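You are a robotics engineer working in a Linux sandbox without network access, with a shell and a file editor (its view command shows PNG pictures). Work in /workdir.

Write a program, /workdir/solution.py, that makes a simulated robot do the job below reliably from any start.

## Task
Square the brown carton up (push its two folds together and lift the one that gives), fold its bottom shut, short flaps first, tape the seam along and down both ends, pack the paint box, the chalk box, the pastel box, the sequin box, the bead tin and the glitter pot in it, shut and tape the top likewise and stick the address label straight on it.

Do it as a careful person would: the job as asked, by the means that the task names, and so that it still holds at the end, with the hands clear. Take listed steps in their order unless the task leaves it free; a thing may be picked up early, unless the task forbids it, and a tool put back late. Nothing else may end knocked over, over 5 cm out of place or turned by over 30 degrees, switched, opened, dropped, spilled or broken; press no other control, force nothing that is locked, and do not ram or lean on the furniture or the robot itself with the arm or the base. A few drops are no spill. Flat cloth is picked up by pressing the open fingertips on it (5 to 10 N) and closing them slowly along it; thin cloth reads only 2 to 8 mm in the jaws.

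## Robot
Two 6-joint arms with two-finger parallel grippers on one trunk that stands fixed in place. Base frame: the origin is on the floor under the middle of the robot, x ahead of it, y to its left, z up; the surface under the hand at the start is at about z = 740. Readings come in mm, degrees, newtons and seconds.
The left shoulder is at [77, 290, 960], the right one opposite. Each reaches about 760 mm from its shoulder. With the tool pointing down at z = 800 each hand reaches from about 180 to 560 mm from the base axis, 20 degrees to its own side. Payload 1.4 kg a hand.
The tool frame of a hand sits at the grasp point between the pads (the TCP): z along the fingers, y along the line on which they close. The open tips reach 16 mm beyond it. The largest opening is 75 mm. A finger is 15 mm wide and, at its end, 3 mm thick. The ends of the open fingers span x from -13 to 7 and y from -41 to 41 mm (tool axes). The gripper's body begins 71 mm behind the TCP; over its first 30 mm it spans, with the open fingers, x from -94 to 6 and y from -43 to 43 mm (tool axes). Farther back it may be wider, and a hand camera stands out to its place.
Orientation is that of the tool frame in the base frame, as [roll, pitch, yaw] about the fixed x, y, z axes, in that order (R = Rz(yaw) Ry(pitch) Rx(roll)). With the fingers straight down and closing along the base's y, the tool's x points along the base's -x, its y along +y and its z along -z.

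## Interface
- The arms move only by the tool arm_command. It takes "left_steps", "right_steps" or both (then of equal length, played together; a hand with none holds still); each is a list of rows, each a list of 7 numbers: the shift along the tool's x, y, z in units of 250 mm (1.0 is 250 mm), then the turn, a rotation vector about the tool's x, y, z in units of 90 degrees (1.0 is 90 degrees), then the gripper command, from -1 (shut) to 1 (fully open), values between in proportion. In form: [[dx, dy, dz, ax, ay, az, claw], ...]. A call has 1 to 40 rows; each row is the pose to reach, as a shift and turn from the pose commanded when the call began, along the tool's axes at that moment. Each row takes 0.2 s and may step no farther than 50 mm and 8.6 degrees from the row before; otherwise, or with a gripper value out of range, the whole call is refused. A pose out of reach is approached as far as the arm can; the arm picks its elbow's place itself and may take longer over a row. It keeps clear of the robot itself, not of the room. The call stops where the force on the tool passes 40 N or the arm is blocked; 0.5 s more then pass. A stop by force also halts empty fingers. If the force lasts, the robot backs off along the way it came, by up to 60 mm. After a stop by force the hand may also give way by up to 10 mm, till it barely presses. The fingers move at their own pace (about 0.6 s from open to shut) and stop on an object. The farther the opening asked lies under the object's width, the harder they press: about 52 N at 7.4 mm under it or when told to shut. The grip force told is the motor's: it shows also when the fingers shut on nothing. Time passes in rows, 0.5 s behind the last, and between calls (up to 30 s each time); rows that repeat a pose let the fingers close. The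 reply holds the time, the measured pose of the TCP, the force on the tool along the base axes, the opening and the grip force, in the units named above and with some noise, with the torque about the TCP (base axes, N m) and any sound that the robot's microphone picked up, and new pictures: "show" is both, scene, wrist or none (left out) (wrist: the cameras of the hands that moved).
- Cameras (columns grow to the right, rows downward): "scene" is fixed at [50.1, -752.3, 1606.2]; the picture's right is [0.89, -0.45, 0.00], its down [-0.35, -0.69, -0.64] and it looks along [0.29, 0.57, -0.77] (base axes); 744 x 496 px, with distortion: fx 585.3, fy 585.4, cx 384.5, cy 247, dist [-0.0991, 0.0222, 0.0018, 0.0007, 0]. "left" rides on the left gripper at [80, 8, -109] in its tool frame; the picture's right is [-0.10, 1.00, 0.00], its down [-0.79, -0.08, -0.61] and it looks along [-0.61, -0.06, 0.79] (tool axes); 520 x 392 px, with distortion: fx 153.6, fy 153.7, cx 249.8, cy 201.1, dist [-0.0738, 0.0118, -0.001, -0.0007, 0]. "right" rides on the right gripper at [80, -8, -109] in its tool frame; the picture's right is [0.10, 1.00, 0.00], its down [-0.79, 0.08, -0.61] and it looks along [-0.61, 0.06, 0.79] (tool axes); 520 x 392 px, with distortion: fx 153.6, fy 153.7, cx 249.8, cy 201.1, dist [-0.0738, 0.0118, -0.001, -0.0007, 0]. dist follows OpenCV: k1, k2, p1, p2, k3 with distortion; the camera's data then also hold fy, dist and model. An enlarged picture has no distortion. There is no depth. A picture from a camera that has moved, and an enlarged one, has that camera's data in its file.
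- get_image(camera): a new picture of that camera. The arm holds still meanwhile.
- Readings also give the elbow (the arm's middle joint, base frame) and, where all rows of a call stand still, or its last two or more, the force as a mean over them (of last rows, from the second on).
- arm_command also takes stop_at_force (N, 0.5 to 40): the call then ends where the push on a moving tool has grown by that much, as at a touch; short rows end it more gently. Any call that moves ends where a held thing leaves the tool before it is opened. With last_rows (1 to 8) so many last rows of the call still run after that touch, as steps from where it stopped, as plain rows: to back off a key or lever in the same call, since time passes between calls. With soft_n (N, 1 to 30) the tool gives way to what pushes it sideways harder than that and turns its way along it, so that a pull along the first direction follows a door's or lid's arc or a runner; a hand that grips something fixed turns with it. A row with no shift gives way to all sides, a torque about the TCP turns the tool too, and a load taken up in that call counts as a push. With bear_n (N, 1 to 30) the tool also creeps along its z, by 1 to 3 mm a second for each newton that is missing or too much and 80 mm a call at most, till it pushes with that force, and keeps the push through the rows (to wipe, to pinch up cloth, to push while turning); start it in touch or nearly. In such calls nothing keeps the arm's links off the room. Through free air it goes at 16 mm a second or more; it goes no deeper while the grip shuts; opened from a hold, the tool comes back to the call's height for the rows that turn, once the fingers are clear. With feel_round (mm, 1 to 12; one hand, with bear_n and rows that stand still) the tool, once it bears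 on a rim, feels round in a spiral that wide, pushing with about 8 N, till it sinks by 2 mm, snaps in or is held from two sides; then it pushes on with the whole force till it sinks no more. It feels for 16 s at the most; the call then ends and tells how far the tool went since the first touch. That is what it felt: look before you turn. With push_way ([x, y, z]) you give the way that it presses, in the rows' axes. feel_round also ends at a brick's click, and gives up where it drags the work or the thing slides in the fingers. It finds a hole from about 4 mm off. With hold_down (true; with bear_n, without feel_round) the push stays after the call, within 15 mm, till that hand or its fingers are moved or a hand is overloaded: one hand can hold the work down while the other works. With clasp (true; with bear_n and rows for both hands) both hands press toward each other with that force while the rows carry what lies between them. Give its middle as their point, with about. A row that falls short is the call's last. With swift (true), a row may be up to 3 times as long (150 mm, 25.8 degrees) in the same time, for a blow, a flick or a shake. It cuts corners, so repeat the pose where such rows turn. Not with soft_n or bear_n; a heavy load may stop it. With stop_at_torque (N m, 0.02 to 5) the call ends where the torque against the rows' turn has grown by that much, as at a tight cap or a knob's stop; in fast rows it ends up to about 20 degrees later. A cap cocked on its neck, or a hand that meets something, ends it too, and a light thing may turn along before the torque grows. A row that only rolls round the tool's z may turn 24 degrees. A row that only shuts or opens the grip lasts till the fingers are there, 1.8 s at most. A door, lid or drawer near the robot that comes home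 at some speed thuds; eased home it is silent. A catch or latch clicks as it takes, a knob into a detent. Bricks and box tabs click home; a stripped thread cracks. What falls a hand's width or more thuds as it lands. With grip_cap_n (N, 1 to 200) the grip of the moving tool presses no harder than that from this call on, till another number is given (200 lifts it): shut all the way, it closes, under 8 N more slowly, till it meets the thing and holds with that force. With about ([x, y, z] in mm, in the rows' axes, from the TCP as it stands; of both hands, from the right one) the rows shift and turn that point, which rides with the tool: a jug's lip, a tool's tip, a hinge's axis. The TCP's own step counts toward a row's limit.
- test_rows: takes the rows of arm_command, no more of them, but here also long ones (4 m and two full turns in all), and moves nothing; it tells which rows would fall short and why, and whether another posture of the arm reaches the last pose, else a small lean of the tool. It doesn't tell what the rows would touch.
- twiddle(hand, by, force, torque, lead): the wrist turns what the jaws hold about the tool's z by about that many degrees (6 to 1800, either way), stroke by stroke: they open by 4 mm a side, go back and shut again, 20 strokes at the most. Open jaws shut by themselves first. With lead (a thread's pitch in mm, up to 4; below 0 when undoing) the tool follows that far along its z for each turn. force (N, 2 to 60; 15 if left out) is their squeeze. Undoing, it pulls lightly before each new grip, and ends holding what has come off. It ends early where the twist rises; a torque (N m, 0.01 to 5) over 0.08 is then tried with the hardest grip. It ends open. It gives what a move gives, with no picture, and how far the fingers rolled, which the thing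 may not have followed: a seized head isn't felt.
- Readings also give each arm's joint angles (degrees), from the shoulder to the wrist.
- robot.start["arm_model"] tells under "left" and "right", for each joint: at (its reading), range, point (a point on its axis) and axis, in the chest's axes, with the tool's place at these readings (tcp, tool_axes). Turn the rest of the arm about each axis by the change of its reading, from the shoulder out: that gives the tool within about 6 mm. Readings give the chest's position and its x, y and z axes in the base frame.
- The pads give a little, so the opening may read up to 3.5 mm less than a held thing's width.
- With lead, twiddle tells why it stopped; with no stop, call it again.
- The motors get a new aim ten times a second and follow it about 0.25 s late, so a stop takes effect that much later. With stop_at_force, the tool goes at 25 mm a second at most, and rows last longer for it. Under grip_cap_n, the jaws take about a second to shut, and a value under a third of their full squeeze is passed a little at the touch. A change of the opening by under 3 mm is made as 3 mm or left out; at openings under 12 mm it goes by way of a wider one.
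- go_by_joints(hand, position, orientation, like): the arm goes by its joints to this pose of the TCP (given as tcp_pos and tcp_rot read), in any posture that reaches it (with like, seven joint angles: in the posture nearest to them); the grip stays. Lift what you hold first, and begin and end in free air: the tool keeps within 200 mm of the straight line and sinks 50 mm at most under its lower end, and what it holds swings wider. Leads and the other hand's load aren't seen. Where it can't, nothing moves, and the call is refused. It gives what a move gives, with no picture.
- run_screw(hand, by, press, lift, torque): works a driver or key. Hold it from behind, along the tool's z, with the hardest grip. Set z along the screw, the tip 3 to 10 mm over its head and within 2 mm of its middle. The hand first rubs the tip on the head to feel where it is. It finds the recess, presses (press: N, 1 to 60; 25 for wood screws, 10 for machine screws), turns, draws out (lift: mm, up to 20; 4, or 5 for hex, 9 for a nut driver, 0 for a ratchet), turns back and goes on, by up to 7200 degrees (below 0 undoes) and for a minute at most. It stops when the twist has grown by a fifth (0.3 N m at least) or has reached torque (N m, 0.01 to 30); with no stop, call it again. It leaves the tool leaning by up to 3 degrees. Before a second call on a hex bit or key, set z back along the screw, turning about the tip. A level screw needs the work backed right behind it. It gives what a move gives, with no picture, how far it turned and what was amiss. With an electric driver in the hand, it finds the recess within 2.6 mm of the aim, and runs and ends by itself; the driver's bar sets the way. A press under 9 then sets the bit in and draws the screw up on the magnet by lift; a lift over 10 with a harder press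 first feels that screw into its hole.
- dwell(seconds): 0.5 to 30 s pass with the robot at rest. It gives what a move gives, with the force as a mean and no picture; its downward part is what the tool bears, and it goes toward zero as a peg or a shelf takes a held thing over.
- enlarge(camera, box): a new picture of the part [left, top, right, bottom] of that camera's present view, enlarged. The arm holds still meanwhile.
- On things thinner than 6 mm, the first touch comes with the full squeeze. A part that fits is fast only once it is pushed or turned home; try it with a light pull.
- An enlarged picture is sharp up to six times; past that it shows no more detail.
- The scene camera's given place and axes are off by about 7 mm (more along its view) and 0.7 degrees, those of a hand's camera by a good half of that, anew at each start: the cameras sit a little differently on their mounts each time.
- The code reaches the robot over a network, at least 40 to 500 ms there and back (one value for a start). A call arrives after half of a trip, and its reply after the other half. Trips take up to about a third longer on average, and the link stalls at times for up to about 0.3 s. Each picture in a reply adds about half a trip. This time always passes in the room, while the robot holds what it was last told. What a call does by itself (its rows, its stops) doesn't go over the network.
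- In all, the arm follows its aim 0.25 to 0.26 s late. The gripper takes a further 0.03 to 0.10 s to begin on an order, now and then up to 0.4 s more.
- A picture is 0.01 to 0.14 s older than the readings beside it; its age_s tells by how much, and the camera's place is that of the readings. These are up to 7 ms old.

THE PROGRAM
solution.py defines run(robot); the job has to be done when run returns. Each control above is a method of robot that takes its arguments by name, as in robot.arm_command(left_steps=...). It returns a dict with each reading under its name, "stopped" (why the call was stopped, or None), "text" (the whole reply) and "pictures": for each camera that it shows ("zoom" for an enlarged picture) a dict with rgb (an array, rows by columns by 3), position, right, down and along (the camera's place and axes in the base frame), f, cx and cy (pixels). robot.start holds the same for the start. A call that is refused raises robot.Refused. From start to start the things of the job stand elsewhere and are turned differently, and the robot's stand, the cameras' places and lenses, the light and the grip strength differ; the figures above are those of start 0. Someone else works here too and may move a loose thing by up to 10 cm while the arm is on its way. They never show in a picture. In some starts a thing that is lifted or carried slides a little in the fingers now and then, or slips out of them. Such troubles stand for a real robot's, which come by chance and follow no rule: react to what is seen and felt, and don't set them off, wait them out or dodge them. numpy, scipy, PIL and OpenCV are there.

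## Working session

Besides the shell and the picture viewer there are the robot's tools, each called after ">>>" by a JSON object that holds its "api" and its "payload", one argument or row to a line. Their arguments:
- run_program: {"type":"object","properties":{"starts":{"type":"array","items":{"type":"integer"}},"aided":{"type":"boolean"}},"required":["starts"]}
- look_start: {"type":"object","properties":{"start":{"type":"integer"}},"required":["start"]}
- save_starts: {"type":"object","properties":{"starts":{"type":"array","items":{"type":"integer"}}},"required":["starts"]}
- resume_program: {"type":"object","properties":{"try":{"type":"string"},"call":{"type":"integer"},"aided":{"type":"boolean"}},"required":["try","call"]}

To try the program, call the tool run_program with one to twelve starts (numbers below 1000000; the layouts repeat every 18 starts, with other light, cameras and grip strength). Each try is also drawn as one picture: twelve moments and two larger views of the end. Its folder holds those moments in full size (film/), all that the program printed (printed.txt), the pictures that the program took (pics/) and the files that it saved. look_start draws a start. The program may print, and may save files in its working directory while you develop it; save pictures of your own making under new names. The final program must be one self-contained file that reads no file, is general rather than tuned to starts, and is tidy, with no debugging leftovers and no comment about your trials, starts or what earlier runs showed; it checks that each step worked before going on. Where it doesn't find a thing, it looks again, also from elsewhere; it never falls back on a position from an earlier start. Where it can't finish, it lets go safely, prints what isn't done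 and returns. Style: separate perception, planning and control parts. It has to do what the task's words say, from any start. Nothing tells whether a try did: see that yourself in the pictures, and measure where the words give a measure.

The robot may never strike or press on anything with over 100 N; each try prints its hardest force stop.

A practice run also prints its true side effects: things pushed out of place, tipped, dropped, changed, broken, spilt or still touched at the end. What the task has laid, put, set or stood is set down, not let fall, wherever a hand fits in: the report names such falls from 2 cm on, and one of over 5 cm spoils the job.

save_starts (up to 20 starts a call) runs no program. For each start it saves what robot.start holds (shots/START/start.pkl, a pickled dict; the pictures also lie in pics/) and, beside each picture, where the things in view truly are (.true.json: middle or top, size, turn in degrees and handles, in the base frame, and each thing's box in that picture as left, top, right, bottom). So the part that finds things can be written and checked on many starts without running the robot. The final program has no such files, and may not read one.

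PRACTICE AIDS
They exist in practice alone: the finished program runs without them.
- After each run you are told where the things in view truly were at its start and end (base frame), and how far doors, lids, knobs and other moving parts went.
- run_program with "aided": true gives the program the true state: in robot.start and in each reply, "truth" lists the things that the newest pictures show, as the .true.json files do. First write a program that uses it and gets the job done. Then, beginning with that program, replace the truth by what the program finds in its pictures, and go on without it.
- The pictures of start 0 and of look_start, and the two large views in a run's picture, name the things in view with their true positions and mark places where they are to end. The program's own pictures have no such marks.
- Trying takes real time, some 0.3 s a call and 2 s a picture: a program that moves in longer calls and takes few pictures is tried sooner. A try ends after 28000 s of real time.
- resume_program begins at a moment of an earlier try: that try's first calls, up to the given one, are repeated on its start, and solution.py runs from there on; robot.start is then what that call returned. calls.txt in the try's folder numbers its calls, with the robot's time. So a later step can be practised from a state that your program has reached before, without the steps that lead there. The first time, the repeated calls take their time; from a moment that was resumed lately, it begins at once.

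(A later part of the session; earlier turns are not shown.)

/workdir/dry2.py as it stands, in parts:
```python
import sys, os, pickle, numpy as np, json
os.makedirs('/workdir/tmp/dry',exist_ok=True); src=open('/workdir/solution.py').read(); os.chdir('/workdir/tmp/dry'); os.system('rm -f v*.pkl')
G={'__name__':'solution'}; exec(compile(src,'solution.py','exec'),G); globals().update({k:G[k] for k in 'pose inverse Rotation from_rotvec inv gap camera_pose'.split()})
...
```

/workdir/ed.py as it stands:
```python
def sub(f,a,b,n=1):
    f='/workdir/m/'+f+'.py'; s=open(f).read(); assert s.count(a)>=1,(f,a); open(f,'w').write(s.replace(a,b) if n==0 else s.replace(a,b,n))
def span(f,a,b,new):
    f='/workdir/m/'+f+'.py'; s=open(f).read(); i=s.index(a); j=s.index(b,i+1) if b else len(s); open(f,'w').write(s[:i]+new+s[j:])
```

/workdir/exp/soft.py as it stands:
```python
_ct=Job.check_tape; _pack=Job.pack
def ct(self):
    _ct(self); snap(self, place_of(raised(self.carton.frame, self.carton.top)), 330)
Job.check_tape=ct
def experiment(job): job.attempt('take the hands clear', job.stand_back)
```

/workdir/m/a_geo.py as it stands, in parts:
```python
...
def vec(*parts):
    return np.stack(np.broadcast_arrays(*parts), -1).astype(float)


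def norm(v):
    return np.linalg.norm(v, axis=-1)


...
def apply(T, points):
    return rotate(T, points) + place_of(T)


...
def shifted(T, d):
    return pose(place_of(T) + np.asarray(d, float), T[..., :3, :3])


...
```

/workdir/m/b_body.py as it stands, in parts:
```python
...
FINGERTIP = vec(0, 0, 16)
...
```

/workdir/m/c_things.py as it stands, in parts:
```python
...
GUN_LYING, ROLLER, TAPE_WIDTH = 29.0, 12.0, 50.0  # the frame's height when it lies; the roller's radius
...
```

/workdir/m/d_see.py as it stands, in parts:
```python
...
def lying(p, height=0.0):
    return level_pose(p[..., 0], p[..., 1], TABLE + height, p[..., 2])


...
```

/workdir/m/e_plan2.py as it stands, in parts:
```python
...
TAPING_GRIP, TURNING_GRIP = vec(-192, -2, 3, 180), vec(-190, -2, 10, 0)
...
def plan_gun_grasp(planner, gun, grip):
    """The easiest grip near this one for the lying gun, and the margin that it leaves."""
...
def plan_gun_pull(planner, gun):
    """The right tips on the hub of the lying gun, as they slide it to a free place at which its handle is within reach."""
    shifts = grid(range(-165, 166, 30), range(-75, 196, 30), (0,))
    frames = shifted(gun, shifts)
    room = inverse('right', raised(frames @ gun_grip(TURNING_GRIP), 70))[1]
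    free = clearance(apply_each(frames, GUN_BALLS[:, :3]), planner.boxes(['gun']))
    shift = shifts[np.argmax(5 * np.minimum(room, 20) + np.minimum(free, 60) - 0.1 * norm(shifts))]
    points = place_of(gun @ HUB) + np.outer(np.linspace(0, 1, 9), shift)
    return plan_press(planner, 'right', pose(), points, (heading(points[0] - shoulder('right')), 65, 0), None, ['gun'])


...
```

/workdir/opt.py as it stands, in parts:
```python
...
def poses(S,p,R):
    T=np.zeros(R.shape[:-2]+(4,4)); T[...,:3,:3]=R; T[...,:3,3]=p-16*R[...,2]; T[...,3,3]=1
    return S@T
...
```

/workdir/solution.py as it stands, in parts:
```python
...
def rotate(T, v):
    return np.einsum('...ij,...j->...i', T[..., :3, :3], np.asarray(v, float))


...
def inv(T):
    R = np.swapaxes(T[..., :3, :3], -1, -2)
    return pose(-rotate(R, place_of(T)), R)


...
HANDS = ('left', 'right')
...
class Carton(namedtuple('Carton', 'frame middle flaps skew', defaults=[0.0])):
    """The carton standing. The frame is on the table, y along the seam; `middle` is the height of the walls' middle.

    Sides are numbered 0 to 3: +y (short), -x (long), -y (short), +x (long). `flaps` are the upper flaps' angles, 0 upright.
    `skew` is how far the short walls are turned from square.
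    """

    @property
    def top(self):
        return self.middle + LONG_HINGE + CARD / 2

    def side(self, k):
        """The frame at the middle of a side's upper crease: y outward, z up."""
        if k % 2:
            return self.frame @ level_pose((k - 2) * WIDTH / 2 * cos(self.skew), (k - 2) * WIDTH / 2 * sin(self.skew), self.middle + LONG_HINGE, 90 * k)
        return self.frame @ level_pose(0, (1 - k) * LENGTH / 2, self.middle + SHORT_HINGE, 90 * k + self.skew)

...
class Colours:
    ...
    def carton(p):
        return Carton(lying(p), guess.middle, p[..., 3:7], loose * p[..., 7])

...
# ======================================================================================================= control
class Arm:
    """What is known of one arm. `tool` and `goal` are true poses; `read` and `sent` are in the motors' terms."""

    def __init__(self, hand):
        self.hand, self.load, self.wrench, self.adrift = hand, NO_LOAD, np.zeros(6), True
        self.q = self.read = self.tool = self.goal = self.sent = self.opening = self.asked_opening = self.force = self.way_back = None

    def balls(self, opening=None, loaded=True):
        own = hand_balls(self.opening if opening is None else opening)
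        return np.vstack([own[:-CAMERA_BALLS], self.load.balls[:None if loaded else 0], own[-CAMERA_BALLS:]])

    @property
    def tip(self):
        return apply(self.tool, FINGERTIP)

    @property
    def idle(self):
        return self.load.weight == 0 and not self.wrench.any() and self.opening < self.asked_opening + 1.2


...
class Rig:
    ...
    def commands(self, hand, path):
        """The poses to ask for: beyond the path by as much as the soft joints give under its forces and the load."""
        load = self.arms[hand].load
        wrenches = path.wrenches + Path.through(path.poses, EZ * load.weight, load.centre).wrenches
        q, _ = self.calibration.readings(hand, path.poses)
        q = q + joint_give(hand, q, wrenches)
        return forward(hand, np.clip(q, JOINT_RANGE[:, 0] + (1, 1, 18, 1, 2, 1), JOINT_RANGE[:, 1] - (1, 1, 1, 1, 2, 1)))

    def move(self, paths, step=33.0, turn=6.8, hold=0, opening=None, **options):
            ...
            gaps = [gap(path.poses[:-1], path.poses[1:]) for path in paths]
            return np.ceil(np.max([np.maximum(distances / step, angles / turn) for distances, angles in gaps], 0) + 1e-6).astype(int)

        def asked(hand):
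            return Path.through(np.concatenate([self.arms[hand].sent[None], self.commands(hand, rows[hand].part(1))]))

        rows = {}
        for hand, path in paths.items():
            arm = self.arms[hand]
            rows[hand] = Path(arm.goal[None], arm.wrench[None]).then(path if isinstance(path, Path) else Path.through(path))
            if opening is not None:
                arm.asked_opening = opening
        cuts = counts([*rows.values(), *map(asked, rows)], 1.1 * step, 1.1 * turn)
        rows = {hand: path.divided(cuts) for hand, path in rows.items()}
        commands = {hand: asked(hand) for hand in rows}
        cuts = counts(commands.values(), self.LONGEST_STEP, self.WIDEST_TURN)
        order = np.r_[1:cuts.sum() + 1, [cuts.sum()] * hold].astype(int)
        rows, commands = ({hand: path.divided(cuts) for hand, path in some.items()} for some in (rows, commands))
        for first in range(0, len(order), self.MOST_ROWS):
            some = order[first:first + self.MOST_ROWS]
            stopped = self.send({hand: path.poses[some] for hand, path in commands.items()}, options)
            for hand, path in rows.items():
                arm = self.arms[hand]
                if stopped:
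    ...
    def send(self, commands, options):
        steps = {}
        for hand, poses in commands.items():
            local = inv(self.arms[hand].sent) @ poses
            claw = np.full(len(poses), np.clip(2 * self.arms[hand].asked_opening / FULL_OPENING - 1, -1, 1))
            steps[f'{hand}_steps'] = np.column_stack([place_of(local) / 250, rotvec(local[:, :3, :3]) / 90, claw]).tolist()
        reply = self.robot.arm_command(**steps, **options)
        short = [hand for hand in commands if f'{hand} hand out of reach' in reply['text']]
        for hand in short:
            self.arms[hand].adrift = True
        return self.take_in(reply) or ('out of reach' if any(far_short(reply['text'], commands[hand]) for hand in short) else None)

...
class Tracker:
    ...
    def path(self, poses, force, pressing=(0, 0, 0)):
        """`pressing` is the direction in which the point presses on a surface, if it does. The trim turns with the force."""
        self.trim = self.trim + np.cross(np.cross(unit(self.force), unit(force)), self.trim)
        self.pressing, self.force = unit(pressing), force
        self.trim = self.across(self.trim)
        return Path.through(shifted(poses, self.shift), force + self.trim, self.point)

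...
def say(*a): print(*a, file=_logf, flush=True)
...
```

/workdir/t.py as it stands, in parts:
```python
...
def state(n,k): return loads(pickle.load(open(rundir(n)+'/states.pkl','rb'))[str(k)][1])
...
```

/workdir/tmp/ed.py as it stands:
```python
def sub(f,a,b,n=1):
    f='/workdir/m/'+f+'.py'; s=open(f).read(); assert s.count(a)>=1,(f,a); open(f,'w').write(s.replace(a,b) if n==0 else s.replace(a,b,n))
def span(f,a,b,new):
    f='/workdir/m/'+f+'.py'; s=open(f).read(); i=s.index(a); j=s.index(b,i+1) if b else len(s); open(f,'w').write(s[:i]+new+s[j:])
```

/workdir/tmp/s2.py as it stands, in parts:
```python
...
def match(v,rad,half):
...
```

>>> {"api": "resume_program", "payload": {
  "try": "087_start40",
  "call": 54,
  "aided": true
}}

```text
start 40: the program ran to its end; ended at 223 s after 67 calls; force stops 0; side effects: none; picture: runs/090_start40/film.png
truly, at the start (base frame, mm): brown carton middle [441.0, -61.0, 742.0], turned -110.0 degrees; paint box middle [465.0, 187.0, 754.0], turned 158.0 degrees; brown carton inside top [400.0, -45.0, 828.0], turned -110.0 degrees; chalk box middle [345.0, 187.0, 751.0], turned -102.0 degrees; pastel box middle [447.0, 299.0, 750.0], turned -51.0 degrees; sequin box middle [589.0, 113.0, 752.0], turned 129.0 degrees; bead tin middle [569.0, 216.0, 752.0], turned -116.0 degrees; glitter pot middle [677.0, 190.0, 756.0], turned 167.0 degrees; address label middle [681.0, -525.0, 815.0], turned -95.0 degrees; brown carton back bottom flap middle [294.0, -187.0, 752.0], turned to 0.0 degrees (shut 90.0, open 0.0); brown carton front bottom flap middle [353.0, -28.0, 742.0], turned to 0.0 degrees (shut 90.0, open 0.0); wooden gift tray middle [350.0, 480.0, 755.0], turned -90.0 degrees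; brown carton right bottom flap middle [285.0, -221.0, 745.0], turned to -0.0 degrees (shut 90.0, open 0.0); brown carton back wall middle [382.0, -220.0, 752.0], turned to 178.0 degrees (shut 90.0, open 0.0); brown carton left bottom flap middle [369.0, 4.0, 749.0], turned to 0.0 degrees (shut 90.0, open 0.0); brown carton left wall middle [454.0, -28.0, 749.0], turned to 2.0 degrees (shut 90.0, open 0.0)
truly, at the end (base frame, mm): paint box middle [465.0, 187.0, 754.0], turned 158.0 degrees; brown carton inside top [405.0, -38.0, 828.0], turned -116.0 degrees; chalk box middle [345.0, 187.0, 751.0], turned -102.0 degrees; pastel box middle [447.0, 299.0, 750.0], turned -51.0 degrees; sequin box middle [589.0, 113.0, 752.0], turned 129.0 degrees; bead tin middle [569.0, 216.0, 752.0], turned -116.0 degrees; glitter pot middle [677.0, 190.0, 756.0], turned 167.0 degrees; address label middle [681.0, -525.0, 815.0], turned -95.0 degrees; red tape gun middle [446.0, -469.0, 769.0], turned 24.0 degrees; brown carton right top flap middle [434.0, -282.0, 745.0], turned to -0.0 degrees (shut 90.0, open 0.0); brown carton back top flap middle [453.0, -252.0, 752.0], turned to 0.0 degrees (shut 90.0, open 0.0); brown carton back wall middle [369.0, -210.0, 752.0], turned to 178.0 degrees (shut 90.0, open 0.0); wooden gift tray middle [350.0, 480.0, 755.0], turned -90.0 degrees; label feeder middle [706.0, -527.0, 777.0], turned -95.0 degrees; brown carton back bottom flap middle [285.0, -168.0, 752.0], turned to 0.0 degrees (shut 90.0, open 0.0); brown carton front top flap middle [529.0, -100.0, 742.0], turned to 0.0 degrees (shut 90.0, open 0.0)
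truly, parts that move: brown carton back bottom flap turns from 90 (shut) to 0 (open) degrees: 0 at the start, 0 to 0 on the way, 0 at the end; brown carton front bottom flap turns from 90 (shut) to 0 (open) degrees: 0 at the start, 0 to 0 on the way, 0 at the end; brown carton right bottom flap turns from 90 (shut) to 0 (open) degrees: -0 at the start, -0 to -0 on the way, -0 at the end; brown carton back wall turns from 90 (shut) to 0 (open) degrees: 178 at the start, 178 to 178 on the way, 178 at the end; brown carton left bottom flap turns from 90 (shut) to 0 (open) degrees: 0 at the start, 0 to 0 on the way, 0 at the end; brown carton left wall turns from 90 (shut) to 0 (open) degrees: 2 at the start, 2 to 2 on the way, 2 at the end; brown carton back top flap turns from 90 (shut) to 0 (open) degrees: 0 at the start, 0 to 0 on the way, 0 at the end; brown carton right top flap turns from 90 (shut) to 0 (open) degrees: -0 at the start, -0 to -0 on the way, -0 at the end
```

```bash
cd /workdir && grep -v "fit" runs/090_start40/dev.txt | cut -c1-150 | sed 's/ F \[.*o / o/' | awk '/PULL/{p=1} p' | head -36
```

```text
PULL
  mv 85 r [ 407. -472.  956.] err [ 2.  0. -1.] 0d o0.0
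  SEE 86 gun [ 580.2 -404.5   85.5] err [-7.1  6.4  0.5]
  mv 87 r [ 510. -506.  832.] err [-3.  1.  2.] 0d o0.0
  mv 88 r [ 512. -507.  806.] err [-0. -1.  3.] 0d o0.0
  mv 89 r [ 501. -503.  789.] err [-11.   3.  -6.] 2d o0.0
  mv 90 r [ 503. -482.  789.] err [-8.  0. -6.] 2d o0.0
  mv 91 r [ 503. -482.  789.] err [-7.  0. -1.] 2d o0.0
  mv 92 r [ 504. -482.  789.] err [-7.  1. -0.] 2d o0.0
  mv 93 r [ 504. -481.  789.] err [-6.  1. -0.] 1d o0.0
  mv 94 r [ 507. -478.  789.] err [-3.  4.  0.] 1d o0.0
  mv 95 r [ 519. -461.  790.] err [10. -3.  1.] 2d o0.0
  mv 96 r [ 516. -460.  789.] err [ 8. -2. -1.] 1d o0.0
  mv 97 r [ 509. -457.  787.] err [ 1.  1. -2.] 0d o0.0
  mv 98 r [ 510. -435.  787.] err [ 3. -2. -1.] 1d o0.0
  mv 99 r [ 508. -410.  787.] err [ 4. -1. -0.] 1d o0.0
  mv 100 r [ 505. -385.  787.] err [ 2. -1.  0.] 1d o0.0
  mv 101 r [ 502. -362.  787.] err [ 1. -2.  0.] 0d o0.0
  mv 102 r [ 501. -337.  787.] err [ 2. -1. -0.] 0d o0.0
  mv 103 r [ 498. -313.  787.] err [ 1. -2.  0.] 0d o0.0
  mv 104 r [ 496. -316.  823.] err [-2. -3. -4.] 1d o0.0
  mv 105 r [ 479. -512.  954.] err [-0. -1.  2.] 0d o0.0
  SEE 106 gun [ 625.7 -295.8   53. ] err [-2.8  2.5 -0. ]
  mv 107 r [ 489. -426.  825.] err [ 2. -1.  3.] 1d o52.3
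  mv 109 r [ 485. -430.  755.] err [-0.  0.  4.] 0d o52.3
  mv 110 r [ 485. -430.  754.] err [-0.  0.  3.] 0d o21.8
  mv 111 r [ 485. -431.  835.] err [ 0. -0. -6.] 0d o21.8
  mv 112 r [ 409. -502.  817.] err [-0.  1. -4.] 1d o21.8
  mv 115 r [ 409. -504.  766.] err [-0. -1.  3.] 0d o21.8
  mv 116 r [ 407. -503.  754.] err [-2. -0.  5.] 0d o21.8
  mv 117 r [ 407. -503.  754.] err [-2. -0.  5.] 0d o51.8
  mv 118 r [ 408. -503.  816.] err [-1.  0. -5.] 0d o51.8
  mv 119 r [ 409. -503.  818.] err [-0. -0. -3.] 0d o0.0
  mv 120 r [ 408. -458.  952.] err [ 2. -1. -2.] 0d o0.0
  SEE 121 gun [ 594.  -448.7   25.3] err [-1.5  5.6  1.3]
== end call 121 t 223 real 87 views 8
```

```bash
cd /workdir && ./py - <<'E'
from ed import *
sub('e_plan2','''5 * np.minimum(room, 20) + np.minimum(free, 60) - 0.1 * norm(shifts)''','''5 * np.minimum(room, 12) + np.minimum(free, 70) - 0.3 * norm(shifts)''')
E
./py - <<'E'
from t import *
for j in (state((87,40),'e')[0], state((90,40),'x')[0]):
    for g in ((580,-404,85),(588,-384,94),(680,-480,40),(520,-470,110)):
        gun=lying(vec(*g),GUN_LYING)
        m=[round(plan_gun_grasp(j.planner,gun,k)[1],1) for k in (TAPING_GRIP,TURNING_GRIP)]
        try: p=apply(plan_gun_pull(j.planner,gun),FINGERTIP); d=p[-1]-p[0]
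        except Trouble as e: print(g,m,e); continue
        print(g,m,d,[round(plan_gun_grasp(j.planner,shifted(gun,d),k)[1],1) for k in (TAPING_GRIP,TURNING_GRIP)])
E
```

```text
(580, -404, 85) [-27.9, -14.8] [-15. 105.   0.] [1.1, 8.3]
(588, -384, 94) [-42.6, -26.0] [-45. 135.   0.] [3.0, 4.5]
(680, -480, 40) [-8.3, -7.1] [-105.   75.    0.] [11.7, 31.3]
(520, -470, 110) [-66.5, -40.7] [-15. 195.   0.] [-9.0, -13.5]
(580, -404, 85) [-27.9, -14.8] [-15.  75.   0.] [-3.5, 4.2]
(588, -384, 94) [-42.6, -26.0] [-45. 165.   0.] [7.5, 8.1]
(680, -480, 40) [-8.3, -7.1] [-75.  45.   0.] [12.4, 27.2]
(520, -470, 110) [-66.5, -40.7] [ 15. 165.   0.] [-27.9, -15.7]
```

```bash
cd /workdir && ./py - <<'E'
from ed import *
sub('f_control','''                arm = self.arms[hand]
                if stopped:
                    arm.goal, arm.sent, arm.wrench, arm.adrift = arm.tool, arm.read, np.zeros(6), True
                else:
                    arm.goal, arm.sent, arm.wrench = path.poses[some[-1]], commands[hand].poses[some[-1]], path.wrenches[some[-1]]
            if stopped:
                return stopped
''','''                arm = self.arms[hand]
                arm.goal, arm.sent, arm.wrench = path.poses[some[-1]], commands[hand].poses[some[-1]], path.wrenches[some[-1]]
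            if stopped:
                for hand in rows if stopped == OUT_OF_REACH else HANDS:
                    self.arms[hand].halt()
                return stopped
''')
sub('f_control','''    @property
    def tip(self):''','''    def halt(self):
        """After a stop the robot commands the pose that it has measured."""
        self.goal, self.sent, self.wrench, self.adrift = self.tool, self.read, np.zeros(6), True

    @property
    def tip(self):''')
sub('f_control','''('out of reach' if any''','''(OUT_OF_REACH if any''')
sub('f_control','''class Arm:
''','''OUT_OF_REACH = 'out of reach'


class Arm:
''')
E
cat > final <<'E'
#!/bin/bash
# the program without development parts
cd /workdir; cat m/*.py | grep -v "^ *say(\|^ *e = rotate(inv(self.carton.frame), apply(self.arms" | cat -s > tmp/final.py
python3 - <<'P'
import re
s=open('/workdir/tmp/final.py').read()
s=re.sub(r'\n+(?=(?:# [=-]{5}.*\n)?(?:#.*\n)*(?:def|class) )', '\n\n\n', s) if 0 else s
src=''.join(l for f in sorted(__import__('glob').glob('/workdir/m/*.py')) for l in open(f) if not re.match(r' *(say\(|e = rotate\(inv\(self.carton.frame\), apply\(self.arms)',l))
open('/workdir/solution.py','w').write(src.rstrip('\n')+'\n')
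P
python3 -m py_compile solution.py; grep -c "" solution.py; grep -n "say(\|traceback" solution.py; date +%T
E
chmod +x final; ./mk exp/soft.py
```

```text
06:40:24
```

>>> {"api": "run_program", "payload": {
  "starts": [54,56,58,60,61,62,63,64,65,67,68,70],
  "aided": true
}}

```text
start 54: the program ran to its end; ended at 2057 s after 999 calls; force stops 0; side effects: none; picture: runs/091_start54/film.png
truly, at the start (base frame, mm): brown carton middle [262.0, -102.0, 742.0], turned -89.0 degrees; paint box middle [388.0, 121.0, 754.0], turned -3.0 degrees; brown carton inside top [218.0, -103.0, 828.0], turned -89.0 degrees; chalk box middle [224.0, 132.0, 751.0], turned 129.0 degrees; pastel box middle [233.0, 252.0, 750.0], turned 140.0 degrees; sequin box middle [472.0, 220.0, 752.0], turned -160.0 degrees; bead tin middle [609.0, 114.0, 752.0], turned 107.0 degrees; glitter pot middle [499.0, 135.0, 756.0], turned 63.0 degrees; address label middle [602.0, -460.0, 815.0], turned -83.0 degrees; wooden gift tray middle [250.0, 480.0, 755.0], turned -90.0 degrees; brown carton front top flap middle [356.0, -100.0, 742.0], turned to 0.0 degrees (shut 90.0, open 0.0); brown carton back top flap middle [360.0, -270.0, 752.0], turned to 0.0 degrees (shut 90.0, open 0.0); brown carton left top flap middle [351.0, -65.0, 749.0], turned to 0.0 degrees (shut 90.0, open 0.0); brown carton back wall middle [266.0, -272.0, 752.0], turned to 178.0 degrees (shut 90.0, open 0.0); needle case middle [351.0, 658.0, 763.0], turned 90.0 degrees; brown carton left wall middle [261.0, -67.0, 749.0], turned to 2.0 degrees (shut 90.0, open 0.0)
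truly, at the end (base frame, mm): brown carton middle [403.0, -148.0, 792.0], turned -118.0 degrees; paint box middle [356.0, -128.0, 761.0], turned -121.0 degrees; brown carton inside top [327.0, -107.0, 748.0], turned -118.0 degrees; chalk box middle [392.0, 330.0, 762.0], turned -3.0 degrees; pastel box middle [233.0, 252.0, 750.0], turned 140.0 degrees; sequin box middle [472.0, 220.0, 752.0], turned -160.0 degrees; bead tin middle [609.0, 114.0, 752.0], turned 107.0 degrees; glitter pot middle [499.0, 135.0, 756.0], turned 63.0 degrees; address label middle [602.0, -460.0, 815.0], turned -83.0 degrees; brown carton right top flap middle [269.0, -215.0, 882.0], turned to 0.1 degrees (shut 90.0, open 0.0); wooden gift tray middle [253.0, 468.0, 755.0], turned -93.0 degrees; brown carton back top flap middle [249.0, -67.0, 886.0], turned to -0.9 degrees (shut 90.0, open 0.0); brown carton front top flap middle [403.0, -148.0, 886.0], turned to 0.8 degrees (shut 90.0, open 0.0); brown carton right wall middle [269.0, -215.0, 792.0], turned to 89.6 degrees (shut 90.0, open 0.0); brown carton back wall middle [249.0, -67.0, 792.0], turned to 90.4 degrees (shut 90.0, open 0.0); brown carton left top flap middle [383.0, 0.0, 882.0], turned to 0.2 degrees (shut 90.0, open 0.0)
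truly, parts that move: brown carton front top flap turns from 90 (shut) to 0 (open) degrees: 0 at the start, 0 to 3 on the way, 0.8 at the end; brown carton back top flap turns from 90 (shut) to 0 (open) degrees: 0 at the start, -0.9 to 1.5 on the way, -0.9 at the end; brown carton left top flap turns from 90 (shut) to 0 (open) degrees: 0 at the start, 0 to 0.3 on the way, 0.2 at the end; brown carton back wall turns from 90 (shut) to 0 (open) degrees: 178 at the start, 45 to 178 on the way, 90.4 at the end; brown carton left wall turns from 90 (shut) to 0 (open) degrees: 2 at the start, 2 to 103 on the way, 89.6 at the end; brown carton front bottom flap turns from 90 (shut) to 0 (open) degrees: 0 at the start, -0.3 to 90.3 on the way, 90 at the end; brown carton back bottom flap turns from 90 (shut) to 0 (open) degrees: 0 at the start, 0 to 90.3 on the way, 90 at the end; brown carton left bottom flap turns from 90 (shut) to 0 (open) degrees: 0 at the start, 0 to 144.8 on the way, 89.7 at the end
Trying to pack the chalk box: the left hand does not hold what it should
Trying to pack the chalk box: the chalk box could not be packed
Trying to pack the chalk box: the chalk box could not be packed
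Trying to pack the chalk box: the chalk box could not be packed
Trying to pack the chalk box: the chalk box could not be packed
Trying to pack the chalk box: the chalk box could not be packed

start 56: the program ran to its end; ended at 1762 s after 747 calls; force stops 0; side effects: none; picture: runs/091_start56/film.png
truly, at the start (base frame, mm): paint box middle [491.0, 203.0, 754.0], turned 76.0 degrees; brown carton inside top [339.0, 10.0, 828.0], turned -107.0 degrees; chalk box middle [339.0, 202.0, 751.0], turned -43.0 degrees; pastel box middle [363.0, 324.0, 750.0], turned -98.0 degrees; sequin box middle [547.0, 358.0, 752.0], turned -8.0 degrees; bead tin middle [655.0, 336.0, 752.0], turned -130.0 degrees; glitter pot middle [263.0, 344.0, 756.0], turned 101.0 degrees; address label middle [668.0, -368.0, 815.0], turned -80.0 degrees; brown carton front bottom flap middle [292.0, 24.0, 742.0], turned to 0.0 degrees (shut 90.0, open 0.0); brown carton back bottom flap middle [243.0, -139.0, 752.0], turned to 0.0 degrees (shut 90.0, open 0.0); brown carton left bottom flap middle [306.0, 56.0, 749.0], turned to 0.0 degrees (shut 90.0, open 0.0); brown carton back wall middle [333.0, -166.0, 752.0], turned to 178.0 degrees (shut 90.0, open 0.0); brown carton left wall middle [392.0, 31.0, 749.0], turned to 2.0 degrees (shut 90.0, open 0.0); brown carton right bottom flap middle [237.0, -174.0, 745.0], turned to -0.0 degrees (shut 90.0, open 0.0); brown carton right wall middle [323.0, -200.0, 745.0], turned to 2.0 degrees (shut 90.0, open 0.0); brown carton front top flap middle [472.0, -30.0, 742.0], turned to 0.0 degrees (shut 90.0, open 0.0)
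truly, at the end (base frame, mm): brown carton middle [502.0, -81.0, 792.0], turned -113.0 degrees; paint box middle [452.0, -62.0, 761.0], turned -116.0 degrees; brown carton inside top [423.0, -46.0, 748.0], turned -113.0 degrees; chalk box middle [388.0, -31.0, 758.0], turned 64.0 degrees; pastel box middle [386.0, -38.0, 779.0], turned -113.0 degrees; sequin box middle [452.0, -66.0, 787.0], turned -114.0 degrees; bead tin middle [453.0, -63.0, 811.0], turned 93.0 degrees; glitter pot middle [388.0, -37.0, 805.0], turned 58.0 degrees; address label middle [454.0, -68.0, 845.0], turned -23.0 degrees; red tape gun middle [441.0, -416.0, 769.0], turned 4.0 degrees; brown carton right top flap middle [389.0, -121.0, 839.0], turned to 90.0 degrees (shut 90.0, open 0.0); brown carton right wall middle [373.0, -161.0, 792.0], turned to 87.7 degrees (shut 90.0, open 0.0); wooden gift tray middle [300.0, 580.0, 755.0], turned -90.0 degrees; brown carton back top flap middle [380.0, -35.0, 843.0], turned to 89.9 degrees (shut 90.0, open 0.0); brown carton front top flap middle [463.0, -64.0, 843.0], turned to 90.3 degrees (shut 90.0, open 0.0)
truly, parts that move: brown carton front bottom flap turns from 90 (shut) to 0 (open) degrees: 0 at the start, -0.1 to 90.3 on the way, 90 at the end; brown carton back bottom flap turns from 90 (shut) to 0 (open) degrees: 0 at the start, 0 to 90.3 on the way, 90 at the end; brown carton left bottom flap turns from 90 (shut) to 0 (open) degrees: 0 at the start, 0 to 147.3 on the way, 89.7 at the end; brown carton back wall turns from 90 (shut) to 0 (open) degrees: 178 at the start, 45 to 178 on the way, 92.3 at the end; brown carton left wall turns from 90 (shut) to 0 (open) degrees: 2 at the start, 2 to 106.3 on the way, 87.7 at the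 end; brown carton right bottom flap turns from 90 (shut) to 0 (open) degrees: -0 at the start, -0 to 149.3 on the way, 89.7 at the end; brown carton right wall turns from 90 (shut) to 0 (open) degrees: 2 at the start, 2 to 135 on the way, 87.7 at the end; brown carton front top flap turns from 90 (shut) to 0 (open) degrees: 0 at the start, -0.8 to 90.3 on the way, 90.3 at the end
Trying to tape the bottom: a move was stopped: stopped in row 11 (right hand): the held thing left the tool; the commanded pose is now the measured one

start 58: the program ran to its end; ended at 1930 s after 750 calls; force stops 0; side effects: none; picture: runs/091_start58/film.png
truly, at the start (base frame, mm): brown carton middle [441.0, -61.0, 742.0], turned -110.0 degrees; paint box middle [465.0, 187.0, 754.0], turned 158.0 degrees; brown carton inside top [400.0, -45.0, 828.0], turned -110.0 degrees; chalk box middle [345.0, 187.0, 751.0], turned -102.0 degrees; pastel box middle [447.0, 299.0, 750.0], turned -51.0 degrees; sequin box middle [589.0, 113.0, 752.0], turned 129.0 degrees; bead tin middle [569.0, 216.0, 752.0], turned -116.0 degrees; glitter pot middle [677.0, 190.0, 756.0], turned 167.0 degrees; address label middle [681.0, -525.0, 815.0], turned -95.0 degrees; brown carton back wall middle [382.0, -220.0, 752.0], turned to 178.0 degrees (shut 90.0, open 0.0); brown carton back bottom flap middle [294.0, -187.0, 752.0], turned to 0.0 degrees (shut 90.0, open 0.0); wooden gift tray middle [350.0, 480.0, 755.0], turned -90.0 degrees; brown carton right wall middle [369.0, -253.0, 745.0], turned to 2.0 degrees (shut 90.0, open 0.0); brown carton right bottom flap middle [285.0, -221.0, 745.0], turned to -0.0 degrees (shut 90.0, open 0.0); brown carton back top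 flap middle [470.0, -253.0, 752.0], turned to 0.0 degrees (shut 90.0, open 0.0); round tape measure middle [394.0, 658.0, 752.0], turned 90.0 degrees
truly, at the end (base frame, mm): brown carton middle [501.0, -93.0, 792.0], turned -114.0 degrees; paint box middle [448.0, -76.0, 761.0], turned 62.0 degrees; brown carton inside top [422.0, -57.0, 748.0], turned -114.0 degrees; chalk box middle [387.0, -44.0, 758.0], turned -118.0 degrees; pastel box middle [386.0, -46.0, 779.0], turned 61.0 degrees; sequin box middle [450.0, -78.0, 787.0], turned -114.0 degrees; bead tin middle [447.0, -74.0, 811.0], turned -110.0 degrees; address label middle [454.0, -76.0, 845.0], turned -24.0 degrees; wooden gift tray middle [350.0, 480.0, 755.0], turned -90.0 degrees; brown carton right top flap middle [388.0, -130.0, 839.0], turned to 90.4 degrees (shut 90.0, open 0.0); red tape gun middle [443.0, -475.0, 769.0], turned 24.0 degrees; brown carton right wall middle [371.0, -170.0, 792.0], turned to 88.4 degrees (shut 90.0, open 0.0); ribbon roll middle [220.0, 658.0, 753.0], turned 90.0 degrees; brown carton back top flap middle [381.0, -43.0, 843.0], turned to 89.9 degrees (shut 90.0, open 0.0); brown carton front top flap middle [462.0, -75.0, 843.0], turned to 90.3 degrees (shut 90.0, open 0.0); round tape measure middle [394.0, 658.0, 752.0], turned 90.0 degrees
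truly, parts that move: brown carton back wall turns from 90 (shut) to 0 (open) degrees: 178 at the start, 45 to 178 on the way, 91.6 at the end; brown carton back bottom flap turns from 90 (shut) to 0 (open) degrees: 0 at the start, 0 to 90.3 on the way, 90 at the end; brown carton right wall turns from 90 (shut) to 0 (open) degrees: 2 at the start, 2 to 135 on the way, 88.4 at the end; brown carton right bottom flap turns from 90 (shut) to 0 (open) degrees: -0 at the start, -0 to 146 on the way, 89.7 at the end; brown carton back top flap turns from 90 (shut) to 0 (open) degrees: 0 at the start, -0.9 to 90.3 on the way, 89.9 at the end; brown carton front bottom flap turns from 90 (shut) to 0 (open) degrees: 0 at the start, -0.2 to 90.3 on the way, 90 at the end; brown carton right top flap turns from 90 (shut) to 0 (open) degrees: -0 at the start, -0 to 148.7 on the way, 90.4 at the end; brown carton left bottom flap turns from 90 (shut) to 0 (open) degrees: 0 at the start, 0 to 145.6 on the way, 89.7 at the end
Trying to pack the bead tin: the left hand does not hold what it should

start 60: the program ran to its end; ended at 1694 s after 741 calls; force stops 0; side effects: none; picture: runs/091_start60/film.png
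truly, at the start (base frame, mm): brown carton middle [317.0, 112.0, 742.0], turned -75.0 degrees; paint box middle [396.0, 354.0, 754.0], turned -171.0 degrees; brown carton inside top [274.0, 100.0, 828.0], turned -75.0 degrees; chalk box middle [263.0, 326.0, 751.0], turned 122.0 degrees; pastel box middle [283.0, 449.0, 750.0], turned -75.0 degrees; sequin box middle [511.0, 255.0, 752.0], turned 106.0 degrees; bead tin middle [515.0, 368.0, 752.0], turned 46.0 degrees; glitter pot middle [539.0, 454.0, 756.0], turned -83.0 degrees; address label middle [684.0, -284.0, 815.0], turned -91.0 degrees; brown carton back bottom flap middle [270.0, -77.0, 752.0], turned to 0.0 degrees (shut 90.0, open 0.0); brown carton front bottom flap middle [227.0, 87.0, 742.0], turned to 0.0 degrees (shut 90.0, open 0.0); brown carton back wall middle [361.0, -52.0, 752.0], turned to 178.0 degrees (shut 90.0, open 0.0); brown carton left bottom flap middle [221.0, 122.0, 749.0], turned to 0.0 degrees (shut 90.0, open 0.0); brown carton left wall middle [308.0, 146.0, 749.0], turned to 2.0 degrees (shut 90.0, open 0.0); brown carton back top flap middle [452.0, -28.0, 752.0], turned to 0.0 degrees (shut 90.0, open 0.0); brown carton front top flap middle [408.0, 136.0, 742.0], turned to 0.0 degrees (shut 90.0, open 0.0)
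truly, at the end (base frame, mm): brown carton middle [505.0, -24.0, 792.0], turned -114.0 degrees; paint box middle [456.0, -7.0, 761.0], turned 64.0 degrees; brown carton inside top [425.0, 11.0, 748.0], turned -114.0 degrees; chalk box middle [391.0, 18.0, 758.0], turned -114.0 degrees; pastel box middle [393.0, 20.0, 779.0], turned -114.0 degrees; sequin box middle [459.0, -7.0, 787.0], turned -114.0 degrees; bead tin middle [455.0, -12.0, 811.0], turned 171.0 degrees; glitter pot middle [393.0, 17.0, 805.0], turned 59.0 degrees; address label middle [457.0, -11.0, 845.0], turned -23.0 degrees; red tape gun middle [406.0, -291.0, 769.0], turned 23.0 degrees; brown carton right wall middle [375.0, -103.0, 792.0], turned to 87.8 degrees (shut 90.0, open 0.0); brown carton right top flap middle [391.0, -63.0, 839.0], turned to 90.0 degrees (shut 90.0, open 0.0); brown carton left top flap middle [457.0, 80.0, 839.0], turned to 90.0 degrees (shut 90.0, open 0.0); brown carton left wall middle [473.0, 120.0, 792.0], turned to 87.8 degrees (shut 90.0, open 0.0); brown carton back top flap middle [383.0, 23.0, 843.0], turned to 89.9 degrees (shut 90.0, open 0.0); wooden gift tray middle [300.0, 680.0, 755.0], turned -90.0 degrees
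truly, parts that move: brown carton back bottom flap turns from 90 (shut) to 0 (open) degrees: 0 at the start, 0 to 90.3 on the way, 90 at the end; brown carton front bottom flap turns from 90 (shut) to 0 (open) degrees: 0 at the start, -0.2 to 90.3 on the way, 90 at the end; brown carton back wall turns from 90 (shut) to 0 (open) degrees: 178 at the start, 45 to 178 on the way, 92.2 at the end; brown carton left bottom flap turns from 90 (shut) to 0 (open) degrees: 0 at the start, 0 to 144.4 on the way, 89.7 at the end; brown carton left wall turns from 90 (shut) to 0 (open) degrees: 2 at the start, 2 to 105.9 on the way, 87.8 at the end; brown carton back top flap turns from 90 (shut) to 0 (open) degrees: 0 at the start, 0 to 90.3 on the way, 89.9 at the end; brown carton front top flap turns from 90 (shut) to 0 (open) degrees: 0 at the start, -2.7 to 90.3 on the way, 90.3 at the end; brown carton left top flap turns from 90 (shut) to 0 (open) degrees: 0 at the start, 0 to 143.5 on the way, 90 at the end
Trying to pack the sequin box: the left hand does not hold what it should

start 61: the program ran to its end; ended at 986 s after 409 calls; force stops 0; side effects: none; picture: runs/091_start61/film.png
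truly, at the start (base frame, mm): paint box middle [556.0, 174.0, 754.0], turned -70.0 degrees; brown carton inside top [425.0, -45.0, 828.0], turned -87.0 degrees; chalk box middle [367.0, 170.0, 751.0], turned -1.0 degrees; pastel box middle [470.0, 276.0, 750.0], turned 9.0 degrees; sequin box middle [727.0, 240.0, 752.0], turned -93.0 degrees; bead tin middle [591.0, 287.0, 752.0], turned -29.0 degrees; glitter pot middle [358.0, 301.0, 756.0], turned -168.0 degrees; address label middle [749.0, -414.0, 815.0], turned -75.0 degrees; brown carton left bottom flap middle [378.0, -12.0, 749.0], turned to 0.0 degrees (shut 90.0, open 0.0); brown carton front bottom flap middle [376.0, -47.0, 742.0], turned to 0.0 degrees (shut 90.0, open 0.0); brown carton left wall middle [468.0, -7.0, 749.0], turned to 2.0 degrees (shut 90.0, open 0.0); brown carton back bottom flap middle [385.0, -217.0, 752.0], turned to 0.0 degrees (shut 90.0, open 0.0); brown carton right bottom flap middle [391.0, -252.0, 745.0], turned to -0.0 degrees (shut 90.0, open 0.0); brown carton left top flap middle [558.0, -3.0, 749.0], turned to 0.0 degrees (shut 90.0, open 0.0); brown carton back wall middle [479.0, -212.0, 752.0], turned to 178.0 degrees (shut 90.0, open 0.0); brown carton front top flap middle [564.0, -37.0, 742.0], turned to 0.0 degrees (shut 90.0, open 0.0)
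truly, at the end (base frame, mm): brown carton middle [457.0, -132.0, 792.0], turned -118.0 degrees; paint box middle [556.0, 174.0, 754.0], turned -70.0 degrees; brown carton inside top [381.0, -91.0, 748.0], turned -118.0 degrees; chalk box middle [367.0, 170.0, 751.0], turned -1.0 degrees; pastel box middle [470.0, 276.0, 750.0], turned 9.0 degrees; sequin box middle [727.0, 240.0, 752.0], turned -93.0 degrees; bead tin middle [591.0, 287.0, 752.0], turned -29.0 degrees; glitter pot middle [358.0, 301.0, 756.0], turned -168.0 degrees; address label middle [749.0, -414.0, 815.0], turned -75.0 degrees; brown carton right top flap middle [322.0, -201.0, 882.0], turned to -0.0 degrees (shut 90.0, open 0.0); brown carton back top flap middle [302.0, -56.0, 886.0], turned to 1.3 degrees (shut 90.0, open 0.0); brown carton right wall middle [322.0, -201.0, 792.0], turned to 87.8 degrees (shut 90.0, open 0.0); brown carton left top flap middle [436.0, 14.0, 882.0], turned to 0.8 degrees (shut 90.0, open 0.0); brown carton front top flap middle [457.0, -131.0, 886.0], turned to 1.1 degrees (shut 90.0, open 0.0); brown carton back wall middle [301.0, -55.0, 792.0], turned to 92.2 degrees (shut 90.0, open 0.0); brown carton right bottom flap middle [341.0, -162.0, 746.0], turned to 89.8 degrees (shut 90.0, open 0.0)
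truly, parts that move: brown carton left bottom flap turns from 90 (shut) to 0 (open) degrees: 0 at the start, 0 to 145.5 on the way, 89.9 at the end; brown carton front bottom flap turns from 90 (shut) to 0 (open) degrees: 0 at the start, -0.1 to 90.3 on the way, 90.1 at the end; brown carton left wall turns from 90 (shut) to 0 (open) degrees: 2 at the start, 2 to 107.5 on the way, 87.8 at the end; brown carton back bottom flap turns from 90 (shut) to 0 (open) degrees: 0 at the start, 0 to 90.3 on the way, 90 at the end; brown carton right bottom flap turns from 90 (shut) to 0 (open) degrees: -0 at the start, -0 to 147.3 on the way, 89.8 at the end; brown carton left top flap turns from 90 (shut) to 0 (open) degrees: 0 at the start, 0 to 2.6 on the way, 0.8 at the end; brown carton back wall turns from 90 (shut) to 0 (open) degrees: 178 at the start, 45 to 178 on the way, 92.2 at the end; brown carton front top flap turns from 90 (shut) to 0 (open) degrees: 0 at the start, -0.3 to 1.7 on the way, 1.1 at the end
Trying to turn the carton over: the fingers missed the flap
Trying to turn the carton over: the left arm has no room to clasp the carton
Trying to turn the carton over: the left arm has no room to clasp the carton
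Trying to turn the carton over: the left arm has no room to clasp the carton
Trying to turn the carton over: the left arm has no room to clasp the carton
Trying to turn the carton over: the left arm has no room to clasp the carton

start 62: the program ran to its end; ended at 910 s after 412 calls; force stops 0; side effects: order gun on the floor; order carton back bottom is still touched; order carton front bottom is still touched; picture: runs/091_start62/film.png
truly, at the start (base frame, mm): brown carton middle [483.0, 58.0, 742.0], turned -79.0 degrees; paint box middle [500.0, 355.0, 754.0], turned 68.0 degrees; brown carton inside top [440.0, 50.0, 828.0], turned -79.0 degrees; chalk box middle [375.0, 247.0, 751.0], turned 169.0 degrees; pastel box middle [397.0, 373.0, 750.0], turned -131.0 degrees; sequin box middle [677.0, 294.0, 752.0], turned -21.0 degrees; bead tin middle [630.0, 412.0, 752.0], turned -94.0 degrees; glitter pot middle [584.0, 270.0, 756.0], turned 101.0 degrees; address label middle [723.0, -356.0, 815.0], turned -96.0 degrees; brown carton front bottom flap middle [391.0, 40.0, 742.0], turned to 0.0 degrees (shut 90.0, open 0.0); brown carton back bottom flap middle [423.0, -127.0, 752.0], turned to 0.0 degrees (shut 90.0, open 0.0); brown carton left bottom flap middle [388.0, 75.0, 749.0], turned to 0.0 degrees (shut 90.0, open 0.0); wooden gift tray middle [399.0, 630.0, 755.0], turned -90.0 degrees; brown carton back wall middle [515.0, -109.0, 752.0], turned to 178.0 degrees (shut 90.0, open 0.0); brown carton left wall middle [477.0, 92.0, 749.0], turned to 2.0 degrees (shut 90.0, open 0.0); ribbon roll middle [270.0, 808.0, 753.0], turned 90.0 degrees
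truly, at the end (base frame, mm): brown carton middle [352.0, -91.0, 876.0], turned -43.0 degrees; paint box middle [500.0, 355.0, 754.0], turned 68.0 degrees; brown carton inside top [411.0, -27.0, 921.0], turned -43.0 degrees; chalk box middle [375.0, 247.0, 751.0], turned 169.0 degrees; pastel box middle [397.0, 373.0, 750.0], turned -131.0 degrees; sequin box middle [677.0, 294.0, 752.0], turned -21.0 degrees; bead tin middle [630.0, 412.0, 752.0], turned -94.0 degrees; glitter pot middle [584.0, 270.0, 756.0], turned 101.0 degrees; address label middle [723.0, -356.0, 815.0], turned -96.0 degrees; brown carton front bottom flap middle [381.0, -59.0, 927.0], turned to 90.3 degrees (shut 90.0, open 0.0); brown carton left bottom flap middle [355.0, 23.0, 923.0], turned to 90.0 degrees (shut 90.0, open 0.0); brown carton back bottom flap middle [446.0, 0.0, 927.0], turned to 90.3 degrees (shut 90.0, open 0.0); brown carton left wall middle [324.0, 54.0, 876.0], turned to 87.7 degrees (shut 90.0, open 0.0); brown carton back wall middle [475.0, 32.0, 876.0], turned to 92.3 degrees (shut 90.0, open 0.0); brown carton left top flap middle [325.0, 53.0, 786.0], turned to 0.8 degrees (shut 90.0, open 0.0); brown carton front top flap middle [352.0, -90.0, 783.0], turned to 1.0 degrees (shut 90.0, open 0.0)
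truly, parts that move: brown carton front bottom flap turns from 90 (shut) to 0 (open) degrees: 0 at the start, -0.1 to 90.3 on the way, 90.3 at the end; brown carton back bottom flap turns from 90 (shut) to 0 (open) degrees: 0 at the start, 0 to 90.3 on the way, 90.3 at the end; brown carton left bottom flap turns from 90 (shut) to 0 (open) degrees: 0 at the start, 0 to 144.4 on the way, 90 at the end; brown carton back wall turns from 90 (shut) to 0 (open) degrees: 178 at the start, 45 to 178 on the way, 92.3 at the end; brown carton left wall turns from 90 (shut) to 0 (open) degrees: 2 at the start, 2 to 105.8 on the way, 87.7 at the end; brown carton front top flap turns from 90 (shut) to 0 (open) degrees: 0 at the start, 0 to 2.2 on the way, 1 at the end; brown carton left top flap turns from 90 (shut) to 0 (open) degrees: 0 at the start, 0 to 1.5 on the way, 0.8 at the end; brown carton back top flap turns from 90 (shut) to 0 (open) degrees: 0 at the start, 0 to 1.4 on the way, 1.4 at the end
Trying to tape the bottom: the tape gun was not found
Trying to tape the bottom: the tape gun was not found
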